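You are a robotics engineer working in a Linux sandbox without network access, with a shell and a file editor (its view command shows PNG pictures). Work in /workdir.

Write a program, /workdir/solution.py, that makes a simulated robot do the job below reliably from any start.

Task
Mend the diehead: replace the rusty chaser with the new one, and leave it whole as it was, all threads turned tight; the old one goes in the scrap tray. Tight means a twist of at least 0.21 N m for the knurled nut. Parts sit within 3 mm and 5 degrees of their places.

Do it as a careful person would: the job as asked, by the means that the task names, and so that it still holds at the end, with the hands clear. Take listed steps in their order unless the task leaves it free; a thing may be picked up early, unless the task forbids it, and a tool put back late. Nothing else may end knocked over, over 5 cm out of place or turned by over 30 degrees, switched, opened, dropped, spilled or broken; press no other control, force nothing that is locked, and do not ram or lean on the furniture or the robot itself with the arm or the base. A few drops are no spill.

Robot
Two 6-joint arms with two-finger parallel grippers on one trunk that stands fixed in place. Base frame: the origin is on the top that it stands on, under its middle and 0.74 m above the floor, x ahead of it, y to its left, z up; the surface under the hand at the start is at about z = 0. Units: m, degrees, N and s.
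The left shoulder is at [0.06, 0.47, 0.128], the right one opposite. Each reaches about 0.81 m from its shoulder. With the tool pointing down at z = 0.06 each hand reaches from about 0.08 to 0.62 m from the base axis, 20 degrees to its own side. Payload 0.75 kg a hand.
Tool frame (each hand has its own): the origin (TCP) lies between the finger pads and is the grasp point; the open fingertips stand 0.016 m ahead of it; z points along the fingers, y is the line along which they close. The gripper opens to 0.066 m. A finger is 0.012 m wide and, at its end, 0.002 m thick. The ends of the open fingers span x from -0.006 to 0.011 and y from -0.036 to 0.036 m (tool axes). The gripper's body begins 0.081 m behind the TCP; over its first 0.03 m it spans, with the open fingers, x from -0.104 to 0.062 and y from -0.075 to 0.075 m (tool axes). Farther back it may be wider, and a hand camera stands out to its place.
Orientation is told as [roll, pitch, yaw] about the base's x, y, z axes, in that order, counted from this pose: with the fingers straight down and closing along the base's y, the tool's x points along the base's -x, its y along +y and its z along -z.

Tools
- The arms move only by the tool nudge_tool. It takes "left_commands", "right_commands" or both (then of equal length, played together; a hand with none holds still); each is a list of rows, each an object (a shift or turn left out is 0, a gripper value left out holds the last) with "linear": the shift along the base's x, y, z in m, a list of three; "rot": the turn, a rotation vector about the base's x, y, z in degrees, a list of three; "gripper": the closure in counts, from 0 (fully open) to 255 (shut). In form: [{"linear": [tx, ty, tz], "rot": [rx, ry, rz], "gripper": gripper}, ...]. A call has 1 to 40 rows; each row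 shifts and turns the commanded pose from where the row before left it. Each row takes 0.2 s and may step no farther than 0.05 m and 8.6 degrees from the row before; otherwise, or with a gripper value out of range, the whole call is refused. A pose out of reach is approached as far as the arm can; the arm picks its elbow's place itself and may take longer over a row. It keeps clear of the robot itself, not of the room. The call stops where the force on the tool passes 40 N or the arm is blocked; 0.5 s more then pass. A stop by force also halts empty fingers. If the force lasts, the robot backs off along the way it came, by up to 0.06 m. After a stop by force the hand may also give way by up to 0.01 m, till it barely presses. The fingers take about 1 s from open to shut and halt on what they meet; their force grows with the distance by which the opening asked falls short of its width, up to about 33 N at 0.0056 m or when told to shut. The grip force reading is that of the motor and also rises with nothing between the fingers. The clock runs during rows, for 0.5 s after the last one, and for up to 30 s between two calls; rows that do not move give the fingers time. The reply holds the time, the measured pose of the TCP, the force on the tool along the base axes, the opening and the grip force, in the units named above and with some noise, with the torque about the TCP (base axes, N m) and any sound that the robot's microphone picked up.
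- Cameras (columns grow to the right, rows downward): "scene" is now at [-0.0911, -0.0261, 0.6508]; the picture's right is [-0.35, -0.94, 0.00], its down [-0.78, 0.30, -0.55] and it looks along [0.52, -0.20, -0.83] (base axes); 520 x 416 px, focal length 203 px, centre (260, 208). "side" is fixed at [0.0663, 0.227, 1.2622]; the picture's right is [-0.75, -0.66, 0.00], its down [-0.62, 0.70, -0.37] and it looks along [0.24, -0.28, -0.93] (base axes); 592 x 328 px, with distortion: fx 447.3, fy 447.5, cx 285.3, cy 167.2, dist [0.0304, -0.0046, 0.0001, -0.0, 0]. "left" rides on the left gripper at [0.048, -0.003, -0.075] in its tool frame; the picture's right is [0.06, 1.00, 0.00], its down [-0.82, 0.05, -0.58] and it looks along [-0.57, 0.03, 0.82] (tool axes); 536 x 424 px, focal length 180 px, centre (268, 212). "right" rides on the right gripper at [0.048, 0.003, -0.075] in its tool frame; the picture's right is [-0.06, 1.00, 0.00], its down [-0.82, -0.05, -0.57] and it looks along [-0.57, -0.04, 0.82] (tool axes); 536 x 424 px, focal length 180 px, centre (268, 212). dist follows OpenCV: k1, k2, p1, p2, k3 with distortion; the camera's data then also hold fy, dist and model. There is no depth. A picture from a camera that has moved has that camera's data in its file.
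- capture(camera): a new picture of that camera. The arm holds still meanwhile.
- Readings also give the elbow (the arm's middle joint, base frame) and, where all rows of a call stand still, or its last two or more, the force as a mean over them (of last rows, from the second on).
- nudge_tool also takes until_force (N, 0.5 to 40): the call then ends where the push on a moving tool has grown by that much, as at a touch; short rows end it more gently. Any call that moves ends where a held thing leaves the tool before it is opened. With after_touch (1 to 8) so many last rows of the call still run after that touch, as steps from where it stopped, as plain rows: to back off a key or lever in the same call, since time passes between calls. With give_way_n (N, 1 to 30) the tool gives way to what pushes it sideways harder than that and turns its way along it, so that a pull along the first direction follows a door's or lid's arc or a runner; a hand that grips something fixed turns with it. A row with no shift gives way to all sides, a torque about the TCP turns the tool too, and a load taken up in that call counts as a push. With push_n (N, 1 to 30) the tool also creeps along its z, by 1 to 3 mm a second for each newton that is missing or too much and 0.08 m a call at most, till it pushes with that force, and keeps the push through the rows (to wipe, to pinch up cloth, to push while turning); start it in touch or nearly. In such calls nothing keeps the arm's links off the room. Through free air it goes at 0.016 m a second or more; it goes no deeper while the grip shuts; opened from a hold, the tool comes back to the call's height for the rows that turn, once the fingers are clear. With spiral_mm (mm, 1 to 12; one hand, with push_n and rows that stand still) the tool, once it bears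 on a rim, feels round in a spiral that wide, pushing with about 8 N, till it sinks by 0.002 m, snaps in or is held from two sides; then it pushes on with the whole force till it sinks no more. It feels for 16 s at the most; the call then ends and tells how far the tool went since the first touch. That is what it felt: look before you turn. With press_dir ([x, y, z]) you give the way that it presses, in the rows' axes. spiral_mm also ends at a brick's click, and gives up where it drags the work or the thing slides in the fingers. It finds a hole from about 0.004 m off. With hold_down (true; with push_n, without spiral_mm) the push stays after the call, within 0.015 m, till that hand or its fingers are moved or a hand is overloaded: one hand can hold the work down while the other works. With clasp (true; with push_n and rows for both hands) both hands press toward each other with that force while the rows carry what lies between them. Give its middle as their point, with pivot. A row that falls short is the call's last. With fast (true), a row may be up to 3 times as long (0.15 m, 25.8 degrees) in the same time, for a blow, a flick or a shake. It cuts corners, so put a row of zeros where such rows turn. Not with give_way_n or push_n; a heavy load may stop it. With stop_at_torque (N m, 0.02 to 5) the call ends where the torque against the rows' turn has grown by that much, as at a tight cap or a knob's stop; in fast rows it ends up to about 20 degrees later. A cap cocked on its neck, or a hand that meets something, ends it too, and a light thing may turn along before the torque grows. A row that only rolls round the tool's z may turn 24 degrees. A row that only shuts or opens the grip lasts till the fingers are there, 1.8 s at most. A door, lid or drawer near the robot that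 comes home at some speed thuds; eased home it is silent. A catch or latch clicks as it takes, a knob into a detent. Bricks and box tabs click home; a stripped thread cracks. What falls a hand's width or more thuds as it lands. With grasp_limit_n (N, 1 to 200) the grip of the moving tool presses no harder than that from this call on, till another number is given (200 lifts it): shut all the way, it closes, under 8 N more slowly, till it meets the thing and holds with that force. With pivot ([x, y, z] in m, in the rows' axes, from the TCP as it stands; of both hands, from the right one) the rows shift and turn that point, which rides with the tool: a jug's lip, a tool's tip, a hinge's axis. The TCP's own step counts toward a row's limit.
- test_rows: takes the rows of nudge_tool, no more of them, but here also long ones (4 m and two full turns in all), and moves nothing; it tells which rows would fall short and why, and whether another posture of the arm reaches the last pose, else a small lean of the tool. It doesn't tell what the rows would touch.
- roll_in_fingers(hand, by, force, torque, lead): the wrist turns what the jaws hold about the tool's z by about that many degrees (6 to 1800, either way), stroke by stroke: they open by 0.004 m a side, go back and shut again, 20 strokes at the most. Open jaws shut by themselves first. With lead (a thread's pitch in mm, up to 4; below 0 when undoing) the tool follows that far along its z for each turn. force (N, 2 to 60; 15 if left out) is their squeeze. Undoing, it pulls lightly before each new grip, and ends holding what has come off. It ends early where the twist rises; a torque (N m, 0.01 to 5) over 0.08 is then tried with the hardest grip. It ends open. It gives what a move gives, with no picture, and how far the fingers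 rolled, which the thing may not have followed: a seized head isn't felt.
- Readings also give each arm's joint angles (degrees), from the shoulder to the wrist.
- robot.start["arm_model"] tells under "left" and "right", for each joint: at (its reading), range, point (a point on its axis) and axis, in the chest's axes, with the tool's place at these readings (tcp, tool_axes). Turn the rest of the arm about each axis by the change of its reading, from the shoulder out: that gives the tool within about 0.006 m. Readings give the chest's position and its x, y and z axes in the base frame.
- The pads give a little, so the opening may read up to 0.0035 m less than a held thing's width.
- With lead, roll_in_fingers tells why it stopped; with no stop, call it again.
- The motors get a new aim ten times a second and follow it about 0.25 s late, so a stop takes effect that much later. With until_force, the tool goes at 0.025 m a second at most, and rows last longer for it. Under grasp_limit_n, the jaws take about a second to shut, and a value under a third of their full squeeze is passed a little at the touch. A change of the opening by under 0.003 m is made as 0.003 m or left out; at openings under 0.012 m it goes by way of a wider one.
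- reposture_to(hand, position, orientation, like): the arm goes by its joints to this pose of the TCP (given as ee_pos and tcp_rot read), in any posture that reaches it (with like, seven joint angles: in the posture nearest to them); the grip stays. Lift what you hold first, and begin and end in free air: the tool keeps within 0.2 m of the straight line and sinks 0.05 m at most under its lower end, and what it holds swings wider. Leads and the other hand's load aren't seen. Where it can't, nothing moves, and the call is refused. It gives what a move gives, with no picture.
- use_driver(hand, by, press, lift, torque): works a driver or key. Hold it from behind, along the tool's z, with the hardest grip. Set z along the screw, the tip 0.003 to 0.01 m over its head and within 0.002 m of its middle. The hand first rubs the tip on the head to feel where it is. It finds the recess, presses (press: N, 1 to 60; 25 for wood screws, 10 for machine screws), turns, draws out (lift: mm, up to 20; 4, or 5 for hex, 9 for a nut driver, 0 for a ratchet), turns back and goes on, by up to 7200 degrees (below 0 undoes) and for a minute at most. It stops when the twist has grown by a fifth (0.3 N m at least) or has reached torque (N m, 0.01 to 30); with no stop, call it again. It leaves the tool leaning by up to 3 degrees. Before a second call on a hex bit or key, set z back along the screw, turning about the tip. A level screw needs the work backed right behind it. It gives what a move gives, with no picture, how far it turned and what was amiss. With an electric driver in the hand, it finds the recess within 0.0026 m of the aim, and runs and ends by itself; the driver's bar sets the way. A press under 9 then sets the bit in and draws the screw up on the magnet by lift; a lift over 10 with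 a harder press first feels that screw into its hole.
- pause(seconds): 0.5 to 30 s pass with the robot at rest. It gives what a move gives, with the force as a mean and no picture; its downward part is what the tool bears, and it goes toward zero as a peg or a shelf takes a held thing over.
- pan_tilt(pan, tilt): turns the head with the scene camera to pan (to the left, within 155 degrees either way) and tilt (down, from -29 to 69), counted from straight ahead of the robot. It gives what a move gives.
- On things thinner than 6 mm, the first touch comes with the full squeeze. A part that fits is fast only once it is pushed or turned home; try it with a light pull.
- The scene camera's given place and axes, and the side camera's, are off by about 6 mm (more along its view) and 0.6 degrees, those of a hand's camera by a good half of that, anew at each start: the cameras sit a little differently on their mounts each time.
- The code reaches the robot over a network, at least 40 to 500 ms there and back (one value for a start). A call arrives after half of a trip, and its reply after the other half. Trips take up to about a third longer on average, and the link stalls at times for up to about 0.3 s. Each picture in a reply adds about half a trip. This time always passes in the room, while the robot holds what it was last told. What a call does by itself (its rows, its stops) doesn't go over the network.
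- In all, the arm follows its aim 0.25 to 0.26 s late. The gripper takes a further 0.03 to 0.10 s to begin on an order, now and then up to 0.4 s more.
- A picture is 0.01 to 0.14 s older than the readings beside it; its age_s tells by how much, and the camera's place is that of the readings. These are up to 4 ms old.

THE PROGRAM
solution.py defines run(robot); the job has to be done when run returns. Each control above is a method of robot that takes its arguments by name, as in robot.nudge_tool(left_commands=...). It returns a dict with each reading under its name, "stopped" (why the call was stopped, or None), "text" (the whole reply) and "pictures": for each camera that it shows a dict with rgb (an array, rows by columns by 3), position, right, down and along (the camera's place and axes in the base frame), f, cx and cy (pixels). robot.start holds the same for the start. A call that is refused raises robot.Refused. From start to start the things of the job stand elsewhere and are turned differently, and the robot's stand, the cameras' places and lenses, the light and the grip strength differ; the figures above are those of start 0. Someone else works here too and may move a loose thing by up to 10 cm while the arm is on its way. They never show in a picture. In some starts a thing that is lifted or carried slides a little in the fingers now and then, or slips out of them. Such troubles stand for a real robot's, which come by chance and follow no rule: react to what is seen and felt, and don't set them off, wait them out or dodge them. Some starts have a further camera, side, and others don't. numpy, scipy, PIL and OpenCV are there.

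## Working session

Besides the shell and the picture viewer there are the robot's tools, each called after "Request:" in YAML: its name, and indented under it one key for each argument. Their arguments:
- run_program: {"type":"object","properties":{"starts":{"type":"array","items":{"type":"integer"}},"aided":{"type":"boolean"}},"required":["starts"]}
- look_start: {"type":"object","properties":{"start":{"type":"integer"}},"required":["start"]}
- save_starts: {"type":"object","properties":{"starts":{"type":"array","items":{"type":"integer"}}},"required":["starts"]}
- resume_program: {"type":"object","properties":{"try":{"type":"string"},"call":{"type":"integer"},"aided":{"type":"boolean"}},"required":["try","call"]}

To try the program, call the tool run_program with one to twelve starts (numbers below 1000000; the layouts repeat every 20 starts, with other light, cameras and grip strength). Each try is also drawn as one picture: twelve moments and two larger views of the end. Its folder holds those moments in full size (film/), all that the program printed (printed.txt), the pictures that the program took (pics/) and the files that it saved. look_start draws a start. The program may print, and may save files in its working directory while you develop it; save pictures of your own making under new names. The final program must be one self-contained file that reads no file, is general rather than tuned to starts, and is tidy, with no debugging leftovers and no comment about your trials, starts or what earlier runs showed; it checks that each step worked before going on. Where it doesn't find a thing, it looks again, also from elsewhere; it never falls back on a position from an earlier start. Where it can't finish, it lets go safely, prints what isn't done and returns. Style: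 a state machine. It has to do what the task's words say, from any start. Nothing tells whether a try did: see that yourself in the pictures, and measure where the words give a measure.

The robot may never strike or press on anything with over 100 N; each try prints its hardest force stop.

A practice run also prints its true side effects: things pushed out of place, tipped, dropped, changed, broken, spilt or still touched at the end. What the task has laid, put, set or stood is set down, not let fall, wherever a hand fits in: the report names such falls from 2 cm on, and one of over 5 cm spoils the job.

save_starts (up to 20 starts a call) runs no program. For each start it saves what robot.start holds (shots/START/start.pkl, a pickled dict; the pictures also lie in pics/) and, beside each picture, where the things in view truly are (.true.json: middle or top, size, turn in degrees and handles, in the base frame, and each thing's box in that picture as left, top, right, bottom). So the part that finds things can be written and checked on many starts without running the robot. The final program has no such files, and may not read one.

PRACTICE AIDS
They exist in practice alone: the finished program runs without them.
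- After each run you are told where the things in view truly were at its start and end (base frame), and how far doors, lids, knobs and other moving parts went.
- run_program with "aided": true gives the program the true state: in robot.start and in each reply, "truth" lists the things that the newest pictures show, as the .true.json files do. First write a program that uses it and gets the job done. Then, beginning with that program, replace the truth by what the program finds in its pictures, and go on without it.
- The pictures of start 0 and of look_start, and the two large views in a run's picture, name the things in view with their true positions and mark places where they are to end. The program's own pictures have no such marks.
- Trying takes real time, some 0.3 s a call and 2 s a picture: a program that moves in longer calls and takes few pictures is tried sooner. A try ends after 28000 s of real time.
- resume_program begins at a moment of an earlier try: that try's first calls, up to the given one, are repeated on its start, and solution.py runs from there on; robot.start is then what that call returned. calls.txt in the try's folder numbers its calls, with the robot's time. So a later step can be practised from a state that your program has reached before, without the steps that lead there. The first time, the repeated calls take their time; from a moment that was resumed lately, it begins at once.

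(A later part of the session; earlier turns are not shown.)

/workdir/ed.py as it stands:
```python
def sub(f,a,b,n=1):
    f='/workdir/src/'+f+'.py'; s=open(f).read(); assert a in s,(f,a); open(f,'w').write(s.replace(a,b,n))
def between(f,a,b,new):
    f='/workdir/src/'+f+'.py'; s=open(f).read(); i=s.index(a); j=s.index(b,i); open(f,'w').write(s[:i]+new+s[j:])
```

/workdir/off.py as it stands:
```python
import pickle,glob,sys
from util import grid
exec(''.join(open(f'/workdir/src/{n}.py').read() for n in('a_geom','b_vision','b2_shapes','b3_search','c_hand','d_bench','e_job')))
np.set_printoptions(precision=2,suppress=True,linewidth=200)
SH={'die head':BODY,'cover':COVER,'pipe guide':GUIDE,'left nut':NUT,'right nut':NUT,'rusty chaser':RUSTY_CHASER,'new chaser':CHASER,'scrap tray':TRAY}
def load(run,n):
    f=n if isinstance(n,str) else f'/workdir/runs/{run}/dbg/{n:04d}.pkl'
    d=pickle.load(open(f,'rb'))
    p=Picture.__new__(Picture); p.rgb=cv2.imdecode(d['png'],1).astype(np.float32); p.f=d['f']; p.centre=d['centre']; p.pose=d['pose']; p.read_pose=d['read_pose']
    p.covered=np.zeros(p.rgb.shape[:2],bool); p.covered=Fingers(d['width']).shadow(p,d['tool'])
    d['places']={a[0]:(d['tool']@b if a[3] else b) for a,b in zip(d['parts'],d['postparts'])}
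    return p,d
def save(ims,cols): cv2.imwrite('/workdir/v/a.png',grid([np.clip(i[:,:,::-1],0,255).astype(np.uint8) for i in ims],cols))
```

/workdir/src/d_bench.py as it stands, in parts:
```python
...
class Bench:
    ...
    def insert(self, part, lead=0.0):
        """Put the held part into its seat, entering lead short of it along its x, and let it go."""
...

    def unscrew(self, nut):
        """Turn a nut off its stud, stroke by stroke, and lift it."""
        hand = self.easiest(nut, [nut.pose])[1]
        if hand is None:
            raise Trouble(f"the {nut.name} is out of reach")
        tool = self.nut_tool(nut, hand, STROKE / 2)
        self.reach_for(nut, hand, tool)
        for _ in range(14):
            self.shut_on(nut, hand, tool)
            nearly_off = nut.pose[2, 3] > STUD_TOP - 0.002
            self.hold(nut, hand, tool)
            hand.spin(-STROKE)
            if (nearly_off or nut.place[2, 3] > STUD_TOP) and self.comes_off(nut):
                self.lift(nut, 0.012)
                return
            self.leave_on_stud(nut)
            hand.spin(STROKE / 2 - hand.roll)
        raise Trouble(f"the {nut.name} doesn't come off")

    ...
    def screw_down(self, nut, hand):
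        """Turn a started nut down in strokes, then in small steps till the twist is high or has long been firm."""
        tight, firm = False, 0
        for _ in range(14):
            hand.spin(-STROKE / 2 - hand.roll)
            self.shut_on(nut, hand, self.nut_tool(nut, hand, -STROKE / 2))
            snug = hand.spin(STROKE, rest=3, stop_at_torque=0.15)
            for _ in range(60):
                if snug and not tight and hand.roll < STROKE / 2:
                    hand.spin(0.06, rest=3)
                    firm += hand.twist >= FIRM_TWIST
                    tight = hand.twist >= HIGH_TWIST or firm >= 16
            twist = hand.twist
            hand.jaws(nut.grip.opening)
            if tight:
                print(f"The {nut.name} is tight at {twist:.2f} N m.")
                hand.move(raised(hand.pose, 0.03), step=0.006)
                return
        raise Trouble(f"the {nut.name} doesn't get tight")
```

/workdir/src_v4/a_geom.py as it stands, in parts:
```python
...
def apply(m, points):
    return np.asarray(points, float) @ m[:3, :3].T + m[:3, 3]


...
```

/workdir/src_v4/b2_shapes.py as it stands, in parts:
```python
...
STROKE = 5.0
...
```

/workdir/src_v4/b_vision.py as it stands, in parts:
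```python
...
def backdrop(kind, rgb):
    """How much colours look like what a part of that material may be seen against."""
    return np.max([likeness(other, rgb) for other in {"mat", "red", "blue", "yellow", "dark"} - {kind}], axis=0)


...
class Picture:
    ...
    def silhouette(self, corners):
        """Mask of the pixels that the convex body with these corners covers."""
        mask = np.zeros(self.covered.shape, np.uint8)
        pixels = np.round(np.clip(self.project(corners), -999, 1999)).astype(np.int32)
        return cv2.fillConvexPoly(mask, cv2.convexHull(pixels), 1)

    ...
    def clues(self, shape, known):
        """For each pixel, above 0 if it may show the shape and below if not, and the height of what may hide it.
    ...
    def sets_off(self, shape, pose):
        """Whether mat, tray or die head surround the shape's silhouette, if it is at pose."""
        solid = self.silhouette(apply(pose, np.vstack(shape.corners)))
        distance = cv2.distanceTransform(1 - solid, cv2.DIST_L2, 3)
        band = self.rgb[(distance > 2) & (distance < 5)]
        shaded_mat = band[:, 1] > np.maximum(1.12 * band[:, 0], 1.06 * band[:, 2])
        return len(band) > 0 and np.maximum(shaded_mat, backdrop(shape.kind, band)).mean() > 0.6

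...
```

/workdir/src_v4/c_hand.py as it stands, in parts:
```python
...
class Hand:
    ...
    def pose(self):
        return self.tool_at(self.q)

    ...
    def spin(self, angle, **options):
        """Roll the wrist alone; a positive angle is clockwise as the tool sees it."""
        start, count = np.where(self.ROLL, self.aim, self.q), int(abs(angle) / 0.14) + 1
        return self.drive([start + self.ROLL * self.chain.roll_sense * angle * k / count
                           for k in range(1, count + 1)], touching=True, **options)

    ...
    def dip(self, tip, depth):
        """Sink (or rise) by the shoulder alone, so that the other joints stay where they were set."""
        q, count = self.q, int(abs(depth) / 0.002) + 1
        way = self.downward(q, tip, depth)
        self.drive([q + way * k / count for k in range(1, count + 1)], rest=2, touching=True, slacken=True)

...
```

```bash
cd /workdir && cat src/b3_search.py src/b2_shapes.py
```

```text
# ---------------------------------------------------------------- finding parts in pictures

def apart_from(parts, points):
    """How far each point lies from the nearest of the parts."""
    distances = [part.shape.distance(apply(inverse(part.pose), points)) for part in parts]
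    return np.min([np.ones(points.shape[:-1]), *distances], axis=0)


class Survey:
    """Pictures from several sides, in which a fallen part is sought in any pose that the known parts leave it."""

    def __init__(self, shape, pictures, known):
        self.shape, self.known = shape, known
        self.views = [(picture, picture.clues(shape, known)) for picture in pictures]
        points, self.normals = shape.skin(2400)
        self.points = points - shape.middle[:3, 3]
        self.random = np.random.default_rng(0)
        self.sights = Rotation.from_quat(self.random.normal(size=(600, 4))).apply(UP)
        steps = shape.radius * np.linspace(0.1, 1.3, 16)[:, None, None] ** 2
        self.exposed = np.array([shape.distance(points + 0.0005 * self.normals + steps * sight).min(axis=0) > 0
                                 for sight in self.sights])

    def spots(self, centre, radius, possible):
        """Possible points where the pictures agree on a patch of the shape's material, best first."""
        steps = np.arange(-radius, radius, 0.005)
        floor = np.dstack([*np.meshgrid(centre[0] + steps, centre[1] + steps), np.zeros((len(steps),) * 2)])
        levels = np.arange(0.01, 0.12, 0.006)
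        grid = np.vstack([floor + level * UP for level in levels])
        score = np.zeros(grid.shape[:2])
        for picture, clues in self.views:
            blurred = cv2.GaussianBlur(clues[..., 0], (0, 0), 0.12 * picture.span(self.shape))
            score += np.clip(sample(blurred + 0.5 * (clues[..., 0] != 0), picture.project(grid)), -0.2, 0.9)
        room = np.minimum(apart_from(self.known, grid), grid[..., 2])
        score *= (room > 0) & (room < self.shape.height) & np.tile(possible(floor), (len(levels), 1))
        spots = []
        while len(spots) < 6 and score.max() > 0.8:
            spots.append(grid[np.unravel_index(score.argmax(), score.shape)])
            score[np.linalg.norm(grid - spots[-1], axis=-1) < self.shape.radius + 0.02] = 0
        return spots

    def evidence(self, rots, points, spot, stride):
        """For each pose, the mean clue over the pixels that should show its material, and their share.

        Bright metal is sure to show its own colour only where it mirrors what is above it, rust where it faces up.
        """
        total, area = np.zeros(len(rots)), np.zeros(len(rots))
        normals, exposed = self.normals[::stride], self.exposed[:, ::stride]
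        rise = rots[:, 2] @ normals.T
        for picture, clues in self.views:
            eye = picture.pose[:3, 3]
            sight = (eye - spot) / norm(eye - spot)
            facing = np.maximum(sight @ rots @ normals.T, 0)
            weight = facing * exposed[np.argmax(sight @ rots @ self.sights.T, axis=1)]
            weight *= (0.2 / (eye[2] - points[..., 2])) ** 2
            seen, hidden_below = np.moveaxis(sample(clues, picture.project(points)), -1, 0)
            seen = seen * (points[..., 2] > hidden_below - 0.003)
            if self.shape.kind != "red":
                lit = rise if self.shape.kind == "rust" else 2 * facing * rise - sight[2]
                weight *= np.maximum(ramp(lit, 0.1, 0.5), np.where(seen > 0, 0.7, 0.25))
            total += (weight * seen).mean(axis=1) / len(self.views)
            area += (weight * (seen != 0)).mean(axis=1) / len(self.views)
        return total, area

    def unrest(self, rots, points, near):
        """How far each pose is from one at rest: sunk into something, afloat, unsupported or off balance."""
        apart, lowered = (apart_from(near, points - drop * UP).min(axis=1) for drop in (0.0, 0.004))
        floor = points[..., 2].min(axis=1)
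        clear = np.minimum(apart, floor)
        support = clear - np.minimum(lowered, floor - 0.004)
        askew = np.abs(tilt_of(rots)[:, None] - self.shape.rests).min(axis=1)
        if self.shape.boxes:
            askew = np.linalg.norm(np.sort(np.abs(rots[:, 2]))[:, :2], axis=1)
        return 60 * np.abs(clear) + 0.2 * ramp(-support, -0.0015, 0.0) + 0.5 * askew * ramp(apart, 0.002, 0.005)

    def refine(self, spot):
        """The resting pose near a spot that explains most of the clues, its score, and how well they fill it.

        Random poses are bred for a while, the best of each band of tilt among themselves:
        each is kept, turned over about its three axes, and jolted ten times. In the later
        rounds fewer poses are judged by more points.
        """
        near = [part for part in self.known if norm(part.pose[:2, 3] - spot[:2]) < part.shape.radius + 0.09]
        rots = Rotation.from_quat(self.random.normal(size=(3000, 4))).as_matrix()
        seen = self.random.choice(self.points, len(rots)) * self.random.uniform(size=(len(rots), 1))
        middles = spot - np.einsum("nij,nj->ni", rots, seen)
        for size in np.geomspace(1, 0.06, 26):
            stride = 8 if size > 0.22 else 1
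            points = self.points[::stride] @ rots.transpose(0, 2, 1) + middles[:, None]
            total, area = self.evidence(rots, points, spot, stride)
            astray = ramp(np.linalg.norm((middles - spot)[:, :2], axis=1) - self.shape.radius, 0.01, 0.03)
            score = total / 0.2 - astray - (1.1 - size) * self.unrest(rots, points[:, ::1 + 2 // stride], near)
            order = np.argsort(-score)
            pose = frame(rots[order[0]], middles[order[0]]) @ inverse(self.shape.middle)
            fill = total[order[0]] / (area[order[0]] + 0.006)
            bands = np.digitize(tilt_of(rots[order]), np.radians([25, 60, 115, 160]))
            best = np.concatenate([order[bands == band][:stride] for band in range(5)])
            brood, child = np.tile(best, 14), np.repeat(np.arange(14), len(best))[:, None]
            jolt = size * self.random.normal(size=(len(brood), 6)) * (child > 3)
            flip = np.where((child < 3) & (child != np.arange(3)), -1, 1)
            rots = Rotation.from_rotvec(0.3 * jolt[:, :3]).as_matrix() @ rots[brood] * flip[:, None]
            middles = middles[brood] + 0.005 * jolt[:, 3:]
        return pose, score.max(), fill

    def find(self, centre, radius, possible):
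        """The poses in which the pictures show the shape over possible points near centre, best first."""
        found = sorted((self.refine(spot) for spot in self.spots(centre, radius, possible)), key=lambda fit: -fit[1])
        return [pose for pose, score, fill in found if score > 0.06 and fill > 0.2
                and np.mean([picture.sets_off(self.shape, pose) for picture, _ in self.views]) > 0.5]


class Grip:
    """How a part is held: its width there, the opening to come with, the height held and the tool's headings.

    The headings are about the part's z, or about its y if the grip is tipped a quarter turn.
    """

    def __init__(self, width, opening, height, offset, yaws, tipped=0.0):
        self.width, self.opening, self.offset, self.yaws = width, opening, offset, np.radians(yaws)
        self.tipped, self.held = tipped, frame(turn((tipped, 0, 0)), height * UP)

    def tool(self, yaw, lean=0.0, ahead=0.01):
        """The tool's pose in the part's frame, leaning about the held point, which lies ahead of the TCP."""
        leaning = self.held @ pointing_down(0, 0, 0, yaw) @ frame(turn((0, lean, 0)))
        return leaning @ frame(None, (-self.offset, 0, -ahead))

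    def laid(self, yaw, rest):
        """The part's rotation when the fingers close along y and have swung it by rest about that line."""
        return turn((0, rest, 0)) @ turn(-yaw * UP) @ self.held[:3, :3].T


class Part:
    """A shape at a pose: in the die head's frame or, while a hand holds it, in the tool's.

    The first of its grips is the usual one; the others are for when it has fallen over.
    It starts to enter its seat at the height entry above it.
    """

    def __init__(self, name, shape, grips=(None,), seat=None, entry=0.0):
        self.name, self.shape, self.grips, self.grip = name, shape, grips, grips[0]
        self.seat, self.pose, self.seated, self.entry = seat, seat, seat is not None, entry
        self.hand = None
        self.lost = self.oriented = self.done = False
        self.shown = self.matched = 0

    @property
    def place(self):
        """Its pose in the die head's frame, held or not."""
        return self.hand.pose @ self.pose if self.hand else self.pose

    @property
    def middle(self):
        return (self.place @ self.shape.middle)[:3, 3]

    @property
    def stands(self):
        """Whether it stands upright on the bench."""
        return np.abs(apply(self.pose, self.shape.points) - self.shape.points)[:, 2].max() < 0.004

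    @property
    def near_seat(self):
        """Whether it is on its way straight into its seat, or in it."""
        return (self.seat is not None and tilt_of(self.place) < 0.12
                and norm(gap(self.place, self.seat)[:2]) < 0.004
                and -0.004 < self.place[2, 3] - self.seat[2, 3] < self.entry + 0.002)

    @property
    def clarity(self):
        """The share of its outline in sight that was found in the last picture."""
        return self.matched / max(self.shown, 1)

    @property
    def recognised(self):
        return self.clarity > 0.45 and self.matched > 0.2 * len(self.shape.points)


def chaser_shape(kind, side_depth, end_depth):
    points, normals = oblong(0.018, 0.007, 0.03, 0.001)
    return Shape(kind, np.pi, [(points, normals, np.where(normals[:, 0] == 0, side_depth, end_depth))],
                 boxes=[((-0.008, -0.007, 0), (0.018, 0.007, 0.03)), ((-0.018, -0.007, 0.005), (0, 0.007, 0.03))],
                 rests=(0, 90, 180))


# A chaser's x axis points out of the die head, so its teeth are on its -x end.
SLOTS = [upright(0, 0, 0, np.radians(yaw)) @ upright(0.034, 0, 0.03) for yaw in (45, 135, 225, 315)]
STUD_TOP = 0.074

CHASER, RUSTY_CHASER = chaser_shape("steel", 0.0, np.nan), chaser_shape("rust", 0.03, 0.03)
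BODY = Shape("blue", np.pi / 2, [(*oblong(0.0718, 0.0718, 0.0093, 0.005), 0.0093)],
             boxes=[((-0.0718, -0.0718, 0), (0.0718, 0.0718, 0.0093))], cylinders=[(0, 0, 0.057, 0.009, 0.046)],
             bore=0.021, slots=[(CHASER, slot) for slot in SLOTS])
STUDS = Shape("steel", np.pi, [(*ring(0.09, 0.0, 4), 0.0)],
              cylinders=[(0, y, 0.004, 0.046, STUD_TOP) for y in (0.045, -0.045)]
              + [(x, y, 0.008, 0.009, 0.016) for x, y in product((0.058, -0.058), repeat=2)])
COVER = Shape("red", np.pi, [(*ring(0.0581, 0.0051, 100), 0.0042), (*hole(0.0045, 0.0055, 16, 0, 0.045), 0.005),
                             (*hole(0.0045, 0.0055, 16, 0, -0.045), 0.005)],
              cylinders=[(0, 0, 0.058, 0.0, 0.0055), (0, 0, 0.026, 0.0, 0.021)], bore=0.021)
GUIDE = Shape("brass", 0, [(*ring(0.025, 0.0277, 50), 0.0), (*hole(0.017, 0.0277, 36), 0.0)],
              cylinders=[(0, 0, 0.025, 0.018, 0.028), (0, 0, 0.02, 0.0, 0.028)], bore=0.017, rests=(0, 75, 180))
NUT = Shape("steel", 0, [(*ring(0.015, 0.04, 40), 0.0)],
            cylinders=[(0, 0, 0.0148, 0.027, 0.04), (0, 0, 0.008, 0.0, 0.04)],
            slots=[(STUDS, upright(0, -0.045, -0.066))], rests=(0, 76, 180))
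TRAY = Shape("yellow", np.pi, [(*oblong(0.065, 0.05, 0.03, 0.005), 0.0)],
             boxes=[((x - 0.0015, -0.05, 0), (x + 0.0015, 0.05, 0.03)) for x in (0.0635, -0.0635)]
             + [((-0.065, y - 0.0015, 0), (0.065, y + 0.0015, 0.03)) for y in (0.0485, -0.0485)]
             + [((-0.065, -0.05, 0), (0.065, 0.05, 0.004))])
DIE_HEAD_HULL = np.vstack([ring(0.105, 0.0, 24)[0], ring(0.07, 0.11, 24)[0]])
GRIPPER_BODY = np.array(list(product(np.linspace(-0.11, 0.068, 16), np.linspace(-0.08, 0.08, 15), (-0.075, -0.11))))

WIDE_OPEN = 0.066
ALL_ROUND = range(0, 360, 30)
COVER_GRIPS = [Grip(0.052, WIDE_OPEN, 0.015, 0.001, (90, -90)), Grip(0.052, WIDE_OPEN, 0.015, 0.003, ALL_ROUND)]
GUIDE_GRIPS = [Grip(0.05, WIDE_OPEN, 0.026, 0.001, (90, -90)), Grip(0.05, WIDE_OPEN, 0.022, 0.003, ALL_ROUND),
               Grip(0.04, 0.06, 0.007, 0.003, ALL_ROUND)]
NUT_GRIPS = [Grip(0.03, 0.048, 0.026, 0.0, ALL_ROUND), Grip(0.03, 0.046, 0.0335, 0.003, ALL_ROUND),
             Grip(0.016, 0.032, 0.012, 0.003, ALL_ROUND), Grip(0.016, 0.024, 0.009, 0.008, ALL_ROUND),
             Grip(0.016, 0.024, 0.009, -0.002, ALL_ROUND)]
CHASER_GRIPS = [Grip(0.014, 0.026, 0.025, 0.003, (180, 0)), Grip(0.014, 0.028, 0.018, 0.003, (180, 0)),
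                Grip(0.036, 0.052, 0.018, 0.003, (90, -90)), Grip(0.03, 0.046, 0.015, 0.003, (180, 0), np.pi / 2)]

LEANS = (0.0, 0.12, -0.12, 0.24, -0.24, 0.36, -0.36, 0.5, -0.5)
SWINGS = (0.0, 1.2, 2.4, -1.2, -2.4)
STROKE = 5.0
TRAY_FLOOR = 0.004
TRAY_ROOM = (0.06, 0.045, 0.028)
TRAY_PLACES = ((0, 0), (0.025, 0.012), (-0.025, 0.012), (0.025, -0.012), (-0.025, -0.012))

# Twists in N m: what a nut needs, and readings that leave room for the wrist's friction and for noise.
TIGHT = 0.21
FIRM_TWIST, HIGH_TWIST = 1.5 * TIGHT, 2 * TIGHT

# How far a part may be from where it is thought to be: shifts, then turns.
FIXED = np.zeros(6)
ON_BENCH = np.array([0.005, 0.005, 0.0, 0.0, 0.0, 0.1])
ON_STUD = np.array([0.0, 0.0, 0.003, 0.0, 0.0, 0.0])
IN_SEAT = np.array([0.0005, 0.0005, 0.003, 0.03, 0.03, 0.02])
IN_HAND = np.array([0.0006, 0.0003, 0.003, 0.005, 0.06, 0.01])
```

```bash
cd /workdir && cat src/a_geom.py src/b_vision.py
```

```text
"""Mend the die head: swap its rusty chaser for the new one and put it together again.

Each hand calibrates itself against the die head with its own camera. All poses are 4 x 4
matrices in the die head's frame (origin on the bench under its middle, the studs on the
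y axis) unless said otherwise. Lengths are in metres, angles in radians.
"""

from collections import Counter
from contextlib import suppress
from itertools import product

import cv2
import numpy as np
from scipy.spatial.transform import Rotation

# ---------------------------------------------------------------- geometry

UP = np.array([0.0, 0.0, 1.0])
FINGERS_DOWN = np.diag([-1.0, 1.0, -1.0])


def frame(rot=None, pos=(0.0, 0.0, 0.0)):
    m = np.eye(4)
    if rot is not None:
        m[:3, :3] = rot
    m[:3, 3] = pos
    return m


def inverse(m):
    return frame(m[:3, :3].T, -m[:3, :3].T @ m[:3, 3])


def apply(m, points):
    return np.asarray(points, float) @ m[:3, :3].T + m[:3, 3]


def turn(vector):
    return cv2.Rodrigues(np.asarray(vector, float))[0]


def turn_of(rot):
    return Rotation.from_matrix(rot).as_rotvec()


def nudged(m, twist):
    """The pose m, shifted by twist[:3] and turned about its own origin by twist[3:]."""
    return frame(turn(twist[3:]) @ m[:3, :3], m[:3, 3] + twist[:3])


def gap(a, b):
    """The twist that takes pose b to pose a."""
    return np.r_[a[:3, 3] - b[:3, 3], turn_of(a[:3, :3] @ b[:3, :3].T)]


def raised(m, dz):
    return frame(m[:3, :3], m[:3, 3] + dz * UP)


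def upright(x, y, z=0.0, yaw=0.0):
    return frame(turn(UP * yaw), (x, y, z))


def pointing_down(x, y, z, yaw=0.0):
    return frame(turn(UP * yaw) @ FINGERS_DOWN, (x, y, z))


def yaw_of(m):
    return np.arctan2(-m[0, 1], m[1, 1])


def heading(vector):
    return np.arctan2(vector[1], vector[0])


def tilt_of(m):
    return np.arccos(np.clip(m[..., 2, 2], -1.0, 1.0))


def wrap(angle, period=2 * np.pi):
    return (angle + period / 2) % period - period / 2


def norm(v):
    return float(np.linalg.norm(v))


def ramp(x, low, high):
    return np.clip((x - low) / (high - low), 0.0, 1.0)


class Chain:
    """Nominal kinematics of one arm, in the base frame."""

    JOINTS = [0, 1, 3, 4, 5, 6]

    def __init__(self, start, side):
        model = start["arm_model"][side]
        chest = frame(np.array(start["chest axes"], float).T, start["chest position"])
        self.at = np.radians(model["at"])[self.JOINTS]
        self.limits = np.radians(model["range"])[self.JOINTS]
        self.points = apply(chest, model["point"])[self.JOINTS]
        axes = np.array(model["axis"])[self.JOINTS] @ chest[:3, :3].T
        self.axes = axes / np.linalg.norm(axes, axis=1)[:, None]
        tool = Rotation.from_matrix(np.array(model["tool_axes"]).T).as_matrix()
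        self.tool = chest @ frame(tool, model["tcp"])
        self.roll_sense = np.sign(self.axes[5] @ self.tool[:3, 2])

    def forward(self, q):
        """Tool pose and Jacobian at the joint angles q."""
        m, axes, points = np.eye(4), np.zeros((6, 3)), np.zeros((6, 3))
        for j in range(6):
            axes[j] = m[:3, :3] @ self.axes[j]
            points[j] = m[:3, :3] @ self.points[j] + m[:3, 3]
            rot = turn(self.axes[j] * (q[j] - self.at[j]))
            m = m @ frame(rot, self.points[j] - rot @ self.points[j])
        m = m @ self.tool
        return m, np.vstack([np.cross(axes, m[:3, 3] - points).T, axes.T])

    def guess(self, goal):
        """Joint angles with the elbow up that face a tool pose."""
        swing = wrap(heading(goal[:3, 3] - self.points[0]) - heading(self.points[4] - self.points[0]))
        q = np.array([self.at[0] + swing * self.axes[0, 2], 0.4, 1.3, 0.0, 1.5, 0.0])
        q[5] = self.roll_sense * heading(self.forward(q)[0][:3, :3].T @ goal[:3, 0])
        return q

    def solve(self, goal, q=None):
        """Joint angles (near q, if given) for a tool pose, or None if there are none."""
        q = self.guess(goal) if q is None else np.array(q, float)
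        for _ in range(25):
            m, jac = self.forward(q)
            error = gap(goal, m)
            if np.abs(error).max() < 1e-5:
                return q
            step = np.linalg.solve(jac.T @ jac + 1e-5 * np.eye(6), jac.T @ error)
            q += step * min(1.0, 0.4 / np.abs(step).max())
            q[2] = max(q[2], 0.25)
        return None

    def refine(self, pose, q):
        """Coarse joint readings, sharpened by the finer reading of the tool's pose."""
        m, jac = self.forward(q)
        weight = np.array([1e8] * 3 + [1e6] * 3)
        lhs = jac.T @ (weight[:, None] * jac) + 3e5 * np.eye(6)
        return q + np.linalg.solve(lhs, jac.T @ (weight * gap(pose, m)))


# ---------------------------------------------------------------- pictures

MAT_COLOUR = np.array([95.0, 130.0, 103.0])


def likeness(kind, rgb):
    """How much (0 to 1) balanced colours look like a material."""
    r, g, b = rgb[..., 0], rgb[..., 1], rgb[..., 2]
    total = r + g + b + 20
    green, blue = g / (r + 1), b / (r + 1)
    if kind == "red":
        return ramp((r - 1.55 * g) / total, -0.03, 0.06) * ramp(r, 25, 45)
    if kind == "blue":
        return ramp((b - np.maximum(g, r)) / total, 0.02, 0.08)
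    if kind == "brass":
        return (ramp((g - b) / total, 0.05, 0.1) * ramp((r - g) / total, 0.0, 0.04)
                * ramp(green, 0.45, 0.6) * ramp(total, 95, 135))
    if kind == "olive":
        return ramp(green - blue, 0.45, 0.6) * ramp(-green, -1.35, -1.2) * ramp(r, 25, 40)
    if kind == "rust":
        return ramp(-green, -0.82, -0.7) * ramp(green - blue, 0.06, 0.14) * ramp(r, 35, 55)
    if kind == "yellow":
        return ramp(green - blue, 0.3, 0.45) * ramp(-green, -1.15, -1.02) * ramp(r, 35, 60)
    if kind == "steel":
        return ramp(-(abs(r - g) + abs(g - b)) / total, -0.09, -0.045) * ramp(total, 100, 160)
    if kind == "mat":
        hue = np.hypot(r / (g + 1) - MAT_COLOUR[0] / MAT_COLOUR[1], b / (g + 1) - MAT_COLOUR[2] / MAT_COLOUR[1])
        return ramp(-hue, -0.2, -0.12) * ramp(g, 35, 55)
    return ramp(-total, -130, -80)


def backdrop(kind, rgb):
    """How much colours look like what a part of that material may be seen against."""
    return np.max([likeness(other, rgb) for other in {"mat", "red", "blue", "yellow", "dark"} - {kind}], axis=0)


def sample(image, pixels):
    pixels = pixels.astype(np.float32)
    return cv2.remap(image, pixels[..., 0], pixels[..., 1], cv2.INTER_LINEAR, borderMode=cv2.BORDER_REPLICATE)


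class Picture:
    """A camera picture whose colours are balanced on the green bench mat."""

    def __init__(self, shot):
        rgb = shot["rgb"].astype(np.float32)
        r, g, b = rgb[::3, ::3].reshape(-1, 3).T
        mat = (g > 1.12 * r) & (g > 1.03 * b) & (g > 40) & (r > 0.5 * g) & (b > 0.5 * g)
        if mat.sum() > 200:
            rgb *= (MAT_COLOUR / [np.median(c[mat]) for c in (r, g, b)]).astype(np.float32)
        self.rgb = rgb
        self.f = shot["f"]
        self.centre = np.array([shot["cx"], shot["cy"]]) - 0.5
        axes = np.array([shot["right"], shot["down"], shot["along"]]).T
        self.read_pose = frame(Rotation.from_matrix(axes).as_matrix(), shot["position"])
        self.pose = self.read_pose
        self.covered = np.zeros(rgb.shape[:2], bool)

    def project(self, points):
        local = (np.asarray(points) - self.pose[:3, 3]) @ self.pose[:3, :3]
        return self.f * local[..., :2] / np.maximum(local[..., 2:], 1e-3) + self.centre

    def within(self, pixels, margin=4):
        return ((pixels > margin) & (pixels < np.array(self.rgb.shape[1::-1]) - 1 - margin)).all(-1)

    def shows(self, pixels):
        """Whether the pixels lie in the picture and clear of the fingers."""
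        shown = self.within(pixels)
        at = np.round(pixels[shown]).astype(int)
        shown[shown] = ~self.covered[at[:, 1], at[:, 0]]
        return shown

    def material(self, kind, points):
        """How much each point of a grid looks like a material; 0 where it is out of sight."""
        pixels = self.project(points)
        return likeness(kind, sample(self.rgb, pixels)) * self.shows(pixels)

    def fitness(self, shape, pose, margin):
        """How clearly (up to 1) the shape's material ends at its outline, if it stands at pose."""
        inside, outside = self.material(shape.kind, apply(pose, shape.borders(margin))).mean(axis=1)
        return inside - outside

    def silhouette(self, corners):
        """Mask of the pixels that the convex body with these corners covers."""
        mask = np.zeros(self.covered.shape, np.uint8)
        pixels = np.round(np.clip(self.project(corners), -999, 1999)).astype(np.int32)
        return cv2.fillConvexPoly(mask, cv2.convexHull(pixels), 1)

    def span(self, shape):
        """About how many pixels long the shape looks."""
        return np.hypot(2 * shape.radius, shape.height) * self.f / self.pose[2, 3]

    def relief(self, parts):
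        """For each pixel, the height at which it meets one of the parts (else 0), and that part's material."""
        eye, pixels = self.pose[:3, 3], np.dstack(np.indices(self.covered.shape)[::-1])
        rays = np.dstack([(pixels - self.centre) / self.f, np.ones(self.covered.shape)]) @ self.pose[:3, :3].T
        heights, kinds = np.zeros(self.covered.shape, np.float32), np.full(self.covered.shape, "", object)
        for part in parts:
            corners = apply(part.pose, np.vstack(part.shape.corners))
            mask = (self.silhouette(corners) > 0) & (rays[..., 2] < -0.1)
            levels = np.arange(corners[:, 2].max() - 0.0003, corners[:, 2].min(), -0.0015)
            points = eye + (rays[mask] / rays[mask][:, 2:])[:, None] * (levels - eye[2])[:, None]
            tops = np.zeros_like(heights)
            tops[mask] = (levels * (part.shape.distance(apply(inverse(part.pose), points)) < 0)).max(axis=1)
            kinds[tops > heights] = part.shape.kind
            heights = np.maximum(heights, tops)
        return heights, kinds

    def clues(self, shape, known):
        """For each pixel, above 0 if it may show the shape and below if not, and the height of what may hide it.

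        The clue is 0 where a finger or the top of a known part accounts for the pixel.
        Brass looks olive where it mirrors the mat.
        """
        heights, kinds = self.relief(known)
        level = heights == cv2.dilate(heights, np.ones((3, 3), np.uint8))
        explained = cv2.dilate(np.uint8(level & (kinds == shape.kind)), np.ones((5, 5), np.uint8)) > 0
        own = np.maximum(likeness(shape.kind, self.rgb), likeness("olive", self.rgb) * (shape.kind == "brass"))
        clues = own - (1 - own) * (0.1 + 0.7 * backdrop(shape.kind, self.rgb))
        clues = np.where(explained, np.minimum(clues, 0), clues) * ~self.covered
        _, patches, stats, _ = cv2.connectedComponentsWithStats(np.uint8(clues > 0), connectivity=4)
        too_large = stats[patches, cv2.CC_STAT_AREA] > 2 * self.span(shape) ** 2
        clues[too_large] = np.minimum(clues[too_large], -0.2)
        return np.dstack([np.pad(clues[1:-1, 1:-1], 1), heights]).astype(np.float32)

    def sets_off(self, shape, pose):
        """Whether mat, tray or die head surround the shape's silhouette, if it is at pose."""
        solid = self.silhouette(apply(pose, np.vstack(shape.corners)))
        distance = cv2.distanceTransform(1 - solid, cv2.DIST_L2, 3)
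        band = self.rgb[(distance > 2) & (distance < 5)]
        shaded_mat = band[:, 1] > np.maximum(1.12 * band[:, 0], 1.06 * band[:, 2])
        return len(band) > 0 and np.maximum(shaded_mat, backdrop(shape.kind, band)).mean() > 0.6

    def search(self, shape, centre, radius, floor=0.0, cell=0.0015, least=0.4):
        """The likeliest upright poses of a shape that stands at the height floor, best first."""
        steps = np.arange(-radius - shape.radius, radius + shape.radius, cell)
        x, y = np.meshgrid(centre[0] + steps, centre[1] + steps)
        seen = self.material(shape.kind, np.dstack([x, y, np.full_like(x, floor + shape.points[0, 2])]))
        seen = cv2.GaussianBlur(seen.astype(np.float32), (0, 0), 0.6)
        margin = 0.03 * shape.radius + 1.4 * cell
        half = int((shape.radius + margin) / cell) + 2
        yaws = np.arange(0, shape.period, 1.5 * cell / shape.radius) if shape.period else [0.0]
        scores = []
        for yaw in yaws:
            stencil = np.zeros((2 * half + 1,) * 2, np.float32)
            for sign, border in zip((1, -1), apply(upright(0, 0, 0, yaw), shape.borders(margin))):
                at = np.round(border[:, :2] / cell).astype(int) + half
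                np.add.at(stencil, (at[:, 1], at[:, 0]), sign / len(border))
            scores.append(cv2.filter2D(seen, -1, stencil, borderType=cv2.BORDER_CONSTANT))
        best, score = np.argmax(scores, axis=0), np.max(scores, axis=0)
        score[np.hypot(x - centre[0], y - centre[1]) > radius] = 0
        poses = []
        while len(poses) < 6 and score.max() > least:
            at = np.unravel_index(score.argmax(), score.shape)
            poses.append(upright(x[at], y[at], floor, yaws[best[at]]))
            score[np.hypot(x - x[at], y - y[at]) < 1.5 * shape.radius] = 0
        return poses

    def find_edges(self, pixels, normals, kind, reach):
        """Along each outward normal, the offset at which the material ends, and whether it does."""
        steps = np.arange(-reach - 4, reach + 4.01, 0.5)
        profile = sample(self.rgb, pixels[:, None] + steps[None, :, None] * normals[:, None])
        inside = likeness(kind, profile)

        def window(values, first, last):
            return np.mean([values[:, 8 + k:len(steps) - 8 + k] for k in range(first, last + 1)], axis=0)

        contrast = np.linalg.norm(window(profile, 1, 2) - window(profile, -2, -1), axis=2)
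        beyond = window(inside, 2, 6) * (0.4 if kind == "steel" else 0.95)
        score = (window(inside, -6, -2) * (1 - beyond) * np.sqrt(np.minimum(contrast, 60))
                 * (1 + contrast / 500) * (contrast > 8) * np.exp(-0.5 * (steps[8:-8] / (0.8 * reach)) ** 2))
        rows, best = np.arange(len(pixels)), score.argmax(axis=1)
        near = profile[rows[:, None], best[:, None] + 8 + np.arange(-5, 6)]
        first = near[:, :2].mean(axis=1)
        change = near[:, -2:].mean(axis=1) - first
        share = ((near - first[:, None]) * change[:, None]).sum(2) / ((change ** 2).sum(1)[:, None] + 1e-6)
        offsets = steps[8:-8][best] + 0.5 * (5.5 - np.clip(share, 0, 1).sum(axis=1))
        return offsets, (score[rows, best] > 1.0) & self.within(pixels + offsets[:, None] * normals)


# ---------------------------------------------------------------- models of the parts

def ring(radius, z, count, x=0.0, y=0.0):
    angles = np.linspace(0, 2 * np.pi, count, endpoint=False)
    out = np.c_[np.cos(angles), np.sin(angles), np.zeros(count)]
    return np.array([x, y, z]) + radius * out, out


def hole(*where):
    points, outward = ring(*where)
    return points, -outward


def oblong(half_x, half_y, z, spacing):
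    points, normals = [], []
    for out, half, span in (((1, 0), half_x, half_y), ((-1, 0), half_x, half_y),
                            ((0, 1), half_y, half_x), ((0, -1), half_y, half_x)):
        out = np.array([*out, 0.0])
        along = np.linspace(-1, 1, int(2 * span / spacing) + 2)[1:-1, None] * span
        points.append(out * half + along * np.cross(UP, out) + z * UP)
        normals.append(np.tile(out, (len(along), 1)))
    return np.vstack(points), np.vstack(normals)


class Shape:
    """Upright solids of one material, less a bore and slots, and their level outlines.

    An outline is (points, outward normals, depth). Where the wall under it faces the camera, its
    silhouette lies lower by that depth, or is of no use if that is nan. The shape looks the same
    again after a turn of period, or is round if that is 0. It can rest at the tilts rests (degrees).
    """

    def __init__(self, kind, period, outlines, cylinders=(), boxes=(), bore=0.0, slots=(), rests=(0, 180)):
        self.kind, self.period, self.rests = kind, period, np.radians(rests)
        self.cylinders, self.boxes, self.bore, self.slots = cylinders, boxes, bore, slots
        self.points = np.vstack([o[0] for o in outlines])
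        self.normals = np.vstack([o[1] for o in outlines])
        self.depths = np.concatenate([np.broadcast_to(o[2], len(o[0])) for o in outlines])
        self.corners = [np.array(list(product(*zip(low, high)))) for low, high in boxes]
        self.corners += [np.vstack([ring(radius, z, 24, x, y)[0] for z in (low, high)])
                         for x, y, radius, low, high in cylinders]
        self.radius = np.linalg.norm(self.points[:, :2], axis=1).max()
        self.height = np.vstack(self.corners)[:, 2].max()
        self.middle = upright(0, 0, self.height / 2)

    def borders(self, margin):
        """Points just inside and just outside the outlines."""
        return np.array([self.points - margin * self.normals, self.points + margin * self.normals])

    def edges(self, eye):
        """Points, tangents and outward directions of the outlines as seen from eye."""
        drop = np.where(((eye - self.points) * self.normals).sum(axis=1) > 0, self.depths, 0.0)
        sure = ~np.isnan(drop)
        return (self.points - np.outer(drop, UP))[sure], np.cross(UP, self.normals[sure]), self.normals[sure]

    def distance(self, points):
        """About how far each point lies outside the solids; below 0 if it is inside."""
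        x, y, z = np.moveaxis(points, -1, 0)
        apart = [np.maximum(np.hypot(x - a, y - b) - radius, np.maximum(low - z, z - high))
                 for a, b, radius, low, high in self.cylinders]
        apart += [np.maximum(low - points, points - high).max(axis=-1) for low, high in self.boxes]
        hollows = [0.001 - shape.distance(apply(inverse(pose), points)) for shape, pose in self.slots]
        hollows += [self.bore - np.hypot(x, y)] if self.bore else []
        return np.max([np.min(apart, axis=0), *hollows], axis=0)

    def skin(self, count):
        """Points spread evenly over the surface, and the normals there."""
        reach = np.array([self.radius, self.radius, self.height / 2]) + 0.001
        points = self.middle[:3, 3] + reach * np.random.default_rng(0).uniform(-1, 1, (200 * count, 3))
        points = points[np.abs(self.distance(points)) < 0.0005]
        apart = self.distance(points)
        normals = np.stack([(self.distance(points + 1e-7 * e) - apart) / 1e-7 for e in np.eye(3)], axis=1)
        points -= apart[:, None] * normals
        order = np.lexsort([heading(points.T), np.round(points[:, 2] / 0.005), np.round(normals[:, 2])])
        chosen = order[np.linspace(0, len(order) - 1, count).astype(int)]
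        return points[chosen], normals[chosen]

    def turned_like(self, pose, other):
        """Of the upright poses that look the same as pose, the one that is turned most like the other pose."""
        change = wrap(yaw_of(pose) - yaw_of(other), self.period) if self.period else 0.0
        return upright(*pose[:3, 3], yaw_of(other) + change)

    def resting(self, rot, x, y):
        """The pose with that rotation in which it rests on the bench with its middle over x, y."""
        pose = frame(rot, (x, y, 0.0)) @ inverse(self.middle)
        return raised(pose, -apply(pose, np.vstack(self.corners))[:, 2].min())

    def hides(self, eye, points):
        """Whether the solids stand between the eye and each point."""
        ray = eye - points
        ray[np.abs(ray) < 1e-9] = 1e-9
        hidden = np.zeros(len(points), bool)
        for x, y, radius, low, high in self.cylinders:
            rel = points[:, :2] - (x, y)
            a, b = (ray[:, :2] ** 2).sum(1), (rel * ray[:, :2]).sum(1)
            square = b * b - a * ((rel ** 2).sum(1) - radius ** 2)
            root = np.sqrt(np.maximum(square, 0))
            levels = np.sort((np.array([low, high]) - points[:, 2:]) / ray[:, 2:], axis=1)
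            enter = np.maximum((-b - root) / a, levels[:, 0])
            leave = np.minimum((-b + root) / a, levels[:, 1])
            hidden |= (square > 0) & (leave > np.maximum(enter, 0.06))
        for low, high in self.boxes:
            ends = np.sort([(np.array(low) - points) / ray, (np.array(high) - points) / ray], axis=0)
            hidden |= ends[1].min(axis=1) > np.maximum(ends[0].max(axis=1), 0.06)
        return hidden


class Fingers:
    """The straight silhouette edges of the two fingers at an opening, in the tool frame."""

    kind = "dark"
    LINES = np.array([[[0.01829, 0.0236, -0.03429], [0.00797, 0.00197, 0.01614]],
                      [[0.00773, -0.00012, 0.01505], [-0.00038, -0.00004, 0.01544]],
                      [[-0.00195, 0.00014, 0.01442], [-0.02567, 0.00671, -0.05124]]])

    def __init__(self, width):
        self.width = width
        self.lines = [(self.LINES + (0, width / 2, 0)) * (1, side, 1) for side in (1, -1)]
        points, tangents, outward = [], [], []
        for side, lines in zip((1, -1), self.lines):
            for (a, b), shares in zip(lines, (np.linspace(0.05, 0.95, 20), np.linspace(0.3, 0.7, 4),
                                              np.linspace(0.05, 0.95, 24))):
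                points.append(a + shares[:, None] * (b - a))
                tangents.append(np.tile((b - a) / norm(b - a), (len(shares), 1)))
                outward.append(tangents[-1] * side)
        self.points, self.tangents, self.sense = np.vstack(points), np.vstack(tangents), np.vstack(outward)

    def edges(self, eye):
        return self.points, self.tangents, np.cross(self.points - eye, self.sense)

    def hides(self, eye, points):
        return np.zeros(len(points), bool)

    def bulk(self):
        """Points all over the fingers."""
        along, across, through = np.meshgrid(np.linspace(0, 1.8, 20), np.linspace(0, 1, 4), (0, 0.5, 1))
        x = -0.003 - 0.017 * along + across * (0.012 + 0.027 * along)
        y = self.width / 2 + through * (0.002 + 0.022 * along)
        return np.vstack([np.stack([x, side * y, 0.0155 - 0.05 * along], axis=-1).reshape(-1, 3) for side in (1, -1)])

    def shadow(self, picture, tool):
        """Mask of the pixels that the fingers cover, with a small margin."""
        mask = np.zeros(picture.rgb.shape[:2], np.uint8)
        for side, lines in zip((1, -1), self.lines):
            outer, tip, inner, root = picture.project(apply(tool, [lines[0, 0], *lines[1], lines[2, 1]]))
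            bulge = outer + (0, -12)
            corners = [bulge + (600 * side, -30), bulge, outer, tip, inner, inner + 3 * (root - inner),
                       root + (600 * side, 600)]
            cv2.fillPoly(mask, [np.round(corners).astype(np.int32)], 1)
        return cv2.dilate(mask, cv2.getStructuringElement(cv2.MORPH_ELLIPSE, (7, 7))) > 0
```

```bash
cd /workdir && cp -r src src_v5 && cat > /tmp/p.py <<'EOF'
import sys; sys.path.insert(0,'/workdir')
from ed import *
sub('d_bench','''    def unscrew(self, nut):''','''    def wind_back(self, hand, roll):
        """Turn the open fingers round a nut till the wrist stands at roll, high enough to pass the cover's hub."""
        if hand.pose[2, 3] < OVER_HUB - 0.001:
            hand.dip(np.zeros(3), hand.pose[2, 3] - OVER_HUB)
        hand.spin(roll - hand.roll)

    def unscrew(self, nut):''')
sub('d_bench','''            hand.spin(STROKE / 2 - hand.roll)
''','''            self.wind_back(hand, STROKE / 2)
''')
sub('d_bench','''            hand.spin(-STROKE / 2 - hand.roll)
''','''            self.wind_back(hand, -STROKE / 2)
''')
sub('b2_shapes','''STROKE = 5.0
''','''STROKE = 5.0
OVER_HUB = 0.106
''')
sub('b_vision','''    def sets_off(self, shape, pose):
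        """Whether mat, tray or die head surround the shape's silhouette, if it is at pose."""
        solid = self.silhouette(apply(pose, np.vstack(shape.corners)))
        distance = cv2.distanceTransform(1 - solid, cv2.DIST_L2, 3)
        band = self.rgb[(distance > 2) & (distance < 5)]
        shaded_mat = band[:, 1] > np.maximum(1.12 * band[:, 0], 1.06 * band[:, 2])
        return len(band) > 0 and np.maximum(shaded_mat, backdrop(shape.kind, band)).mean() > 0.6
''','''    def sets_off(self, shape, pose, known=False):
        """Whether mat, tray, die head or the known pixels surround the shape's silhouette, if it is at pose."""
        solid = self.silhouette(apply(pose, np.vstack(shape.corners)))
        distance = cv2.distanceTransform(1 - solid, cv2.DIST_L2, 3)
        band = (distance > 2) & (distance < 5)
        shaded_mat = self.rgb[..., 1] > np.maximum(1.12 * self.rgb[..., 0], 1.06 * self.rgb[..., 2])
        return band.any() and np.maximum((shaded_mat | known)[band], backdrop(shape.kind, self.rgb[band])).mean() > 0.6
''')
sub('b3_search','''                and np.mean([picture.sets_off(self.shape, pose) for picture, _ in self.views]) > 0.5]''',
'''                and np.mean([view.sets_off(self.shape, pose, clues[..., 1] > 0) for view, clues in self.views]) > 0.5]''')
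EOF
python3 /tmp/p.py; grep -n "STROKE = " src/*.py; cat t37.py; cat t30.py; cat ckl.py; ls runs | tail -20
```

```text
src/b2_shapes.py:114:STROKE = 5.0
from t9 import *
if __name__=='__main__':
    n=base+[P(NUT,upright(0,-0.045,0.066)),P(NUT,upright(0,0.045,0.066))]; G=('GUIDE','pipe guide'); rn=n[-2:-1]
    J=[('036_start4',108,(-.17,.198),.025),('036_start4',218,(-.17,.199),.025),('036_start4',86,(-.208,.128),.2),('036_start4',250,(-.24,.12),.2)]
    J=[(r,(lo,lo+9),n,c,rad,*G) for r,lo,c,rad in J]
    J+=[('024_start7',(420,428),base,(-0.115,0.141)),('026_start1',(265,274),base,(.053,-.145)),('023_start17',(144,153),base+rn,(0,0)),('025_start17',[175,183],base+rn,(0,0),0.025),('036_start5',(387,396),base,(-.149,.14)),('036_start5',(433,442),base,(-.189,-.183))]
    for o in Pool(2).imap(f,J): print(o,flush=True)
from off import *
import time
from multiprocessing import Pool
base=[Part('b',BODY,seat=np.eye(4)),Part('s',STUDS,seat=np.eye(4))]+[Part('c',CHASER,seat=SLOTS[k]) for k in (0,2,3)]
def pics(run,lo,hi): return [load(run,n)[0] for n in range(lo,hi+1) if glob.glob(f'/workdir/runs/{run}/dbg/{n:04d}.pkl')]
def show(P,shape,poses,pt,r=40,s=5):
    ims=[]
    for p in P:
        c=p.project(np.array(pt)).astype(int)
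        cl=p.clues(shape,base)[...,0]
        for src in (p.rgb,np.dstack([np.clip(-cl,0,1),np.clip(cl,0,1),cl==0])*255):
            pad=cv2.copyMakeBorder(np.float32(src),r,r,r,r,0); im=cv2.resize(pad[c[1]:c[1]+2*r,c[0]:c[0]+2*r],None,fx=s,fy=s,interpolation=cv2.INTER_NEAREST)
            for pose,col in zip(poses,[(255,0,255),(0,255,255)]):
                h=cv2.convexHull(np.round((p.project(apply(pose,np.vstack(shape.corners)))-c+r+.5)*s-.5).astype(np.int32)); cv2.polylines(im,[h],True,col,1)
            ims.append(im)
    return ims[::2]+ims[1::2]
def fr(mid,z,x):
    z=np.array(z)/norm(z); x=np.array(x)-np.dot(x,z)*z; x/=norm(x)
    return frame(np.c_[x,np.cross(z,x),z],np.array(mid)/1000)@inverse(CHASER.middle)
if __name__=='__main__':
    P=pics('037_start6',442,451)
    a=fr((-20,33,53),(-.31,.95,0),(-.95,-.31,0)); b=fr((-22,33,60),(-.28,.75,-.6),(-.92,-.4,-.07))
    save(show(P,RUSTY_CHASER,[a,b],(-.02,.033,.053),r=36,s=4),5)
# load a checkpoint offline: job = ck(run, n, scene_png)
import json, os, pickle, time, sys
os.makedirs('/tmp/ckl', exist_ok=True); os.chdir('/tmp/ckl')
src=''.join(open(f'/workdir/src/{n}.py').read() for n in('a_geom','b_vision','b2_shapes','b3_search','c_hand','d_bench','e_job'))
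exec(src)
np.set_printoptions(precision=2,suppress=True,linewidth=200)
from PIL import Image
class Load(pickle.Unpickler):
    def persistent_load(s, k): return s.robot if k == 'robot' else eval(k, globals())
def ck(run,n,scene):
    shot=json.load(open(f'/workdir/runs/{run}/pics/{scene}_scene.json')); shot['rgb']=np.array(Image.open(f'/workdir/runs/{run}/pics/{scene}_scene.png').convert('RGB'))
    class R:
        Refused=KeyError
        def capture(camera): return {'pictures':{'scene':shot}}
    u=Load(open(f'/workdir/runs/{run}/ck/{n:04d}.pkl','rb')); u.robot=R
    _,(job,state)=u.load(); job.retire=lambda h:None
    return job
def lying(shape,c,tilt,head,spin=0):
    return frame(turn((0,0,np.radians(head)))@turn((0,np.radians(tilt),0))@turn((0,0,np.radians(spin))),c)@inverse(shape.middle)
def put(part,pose):
    part.lost=True; part.seated=False; part.hand=None
    part.pose=pose if part.shape.period else pose@upright(0,0,0,heading(pose[2]))
def slant(m): return 180-np.degrees(tilt_of(m))
def ck0(run,n):
    class R: Refused=KeyError
    u=Load(open(f'/workdir/runs/{run}/ck/{n:04d}.pkl','rb')); u.robot=R
    _,(job,state)=u.load(); job.retire=lambda h:None; job.overview=lambda:job.first_view
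    return job
def fr(mid,z,x):
    z=np.array(z)/norm(z); x=np.array(x)-np.dot(x,z)*z; x/=norm(x)
    return frame(np.c_[x,np.cross(z,x),z],np.array(mid)/1000)@inverse(CHASER.middle)
036_start5
036_start6
036_start8
037_start6
038_start300
038_start301
038_start302
038_start303
038_start304
038_start305
039_start306
039_start307
039_start308
039_start309
039_start310
039_start311
039_start312
040_start310
040_start311
040_start312
```

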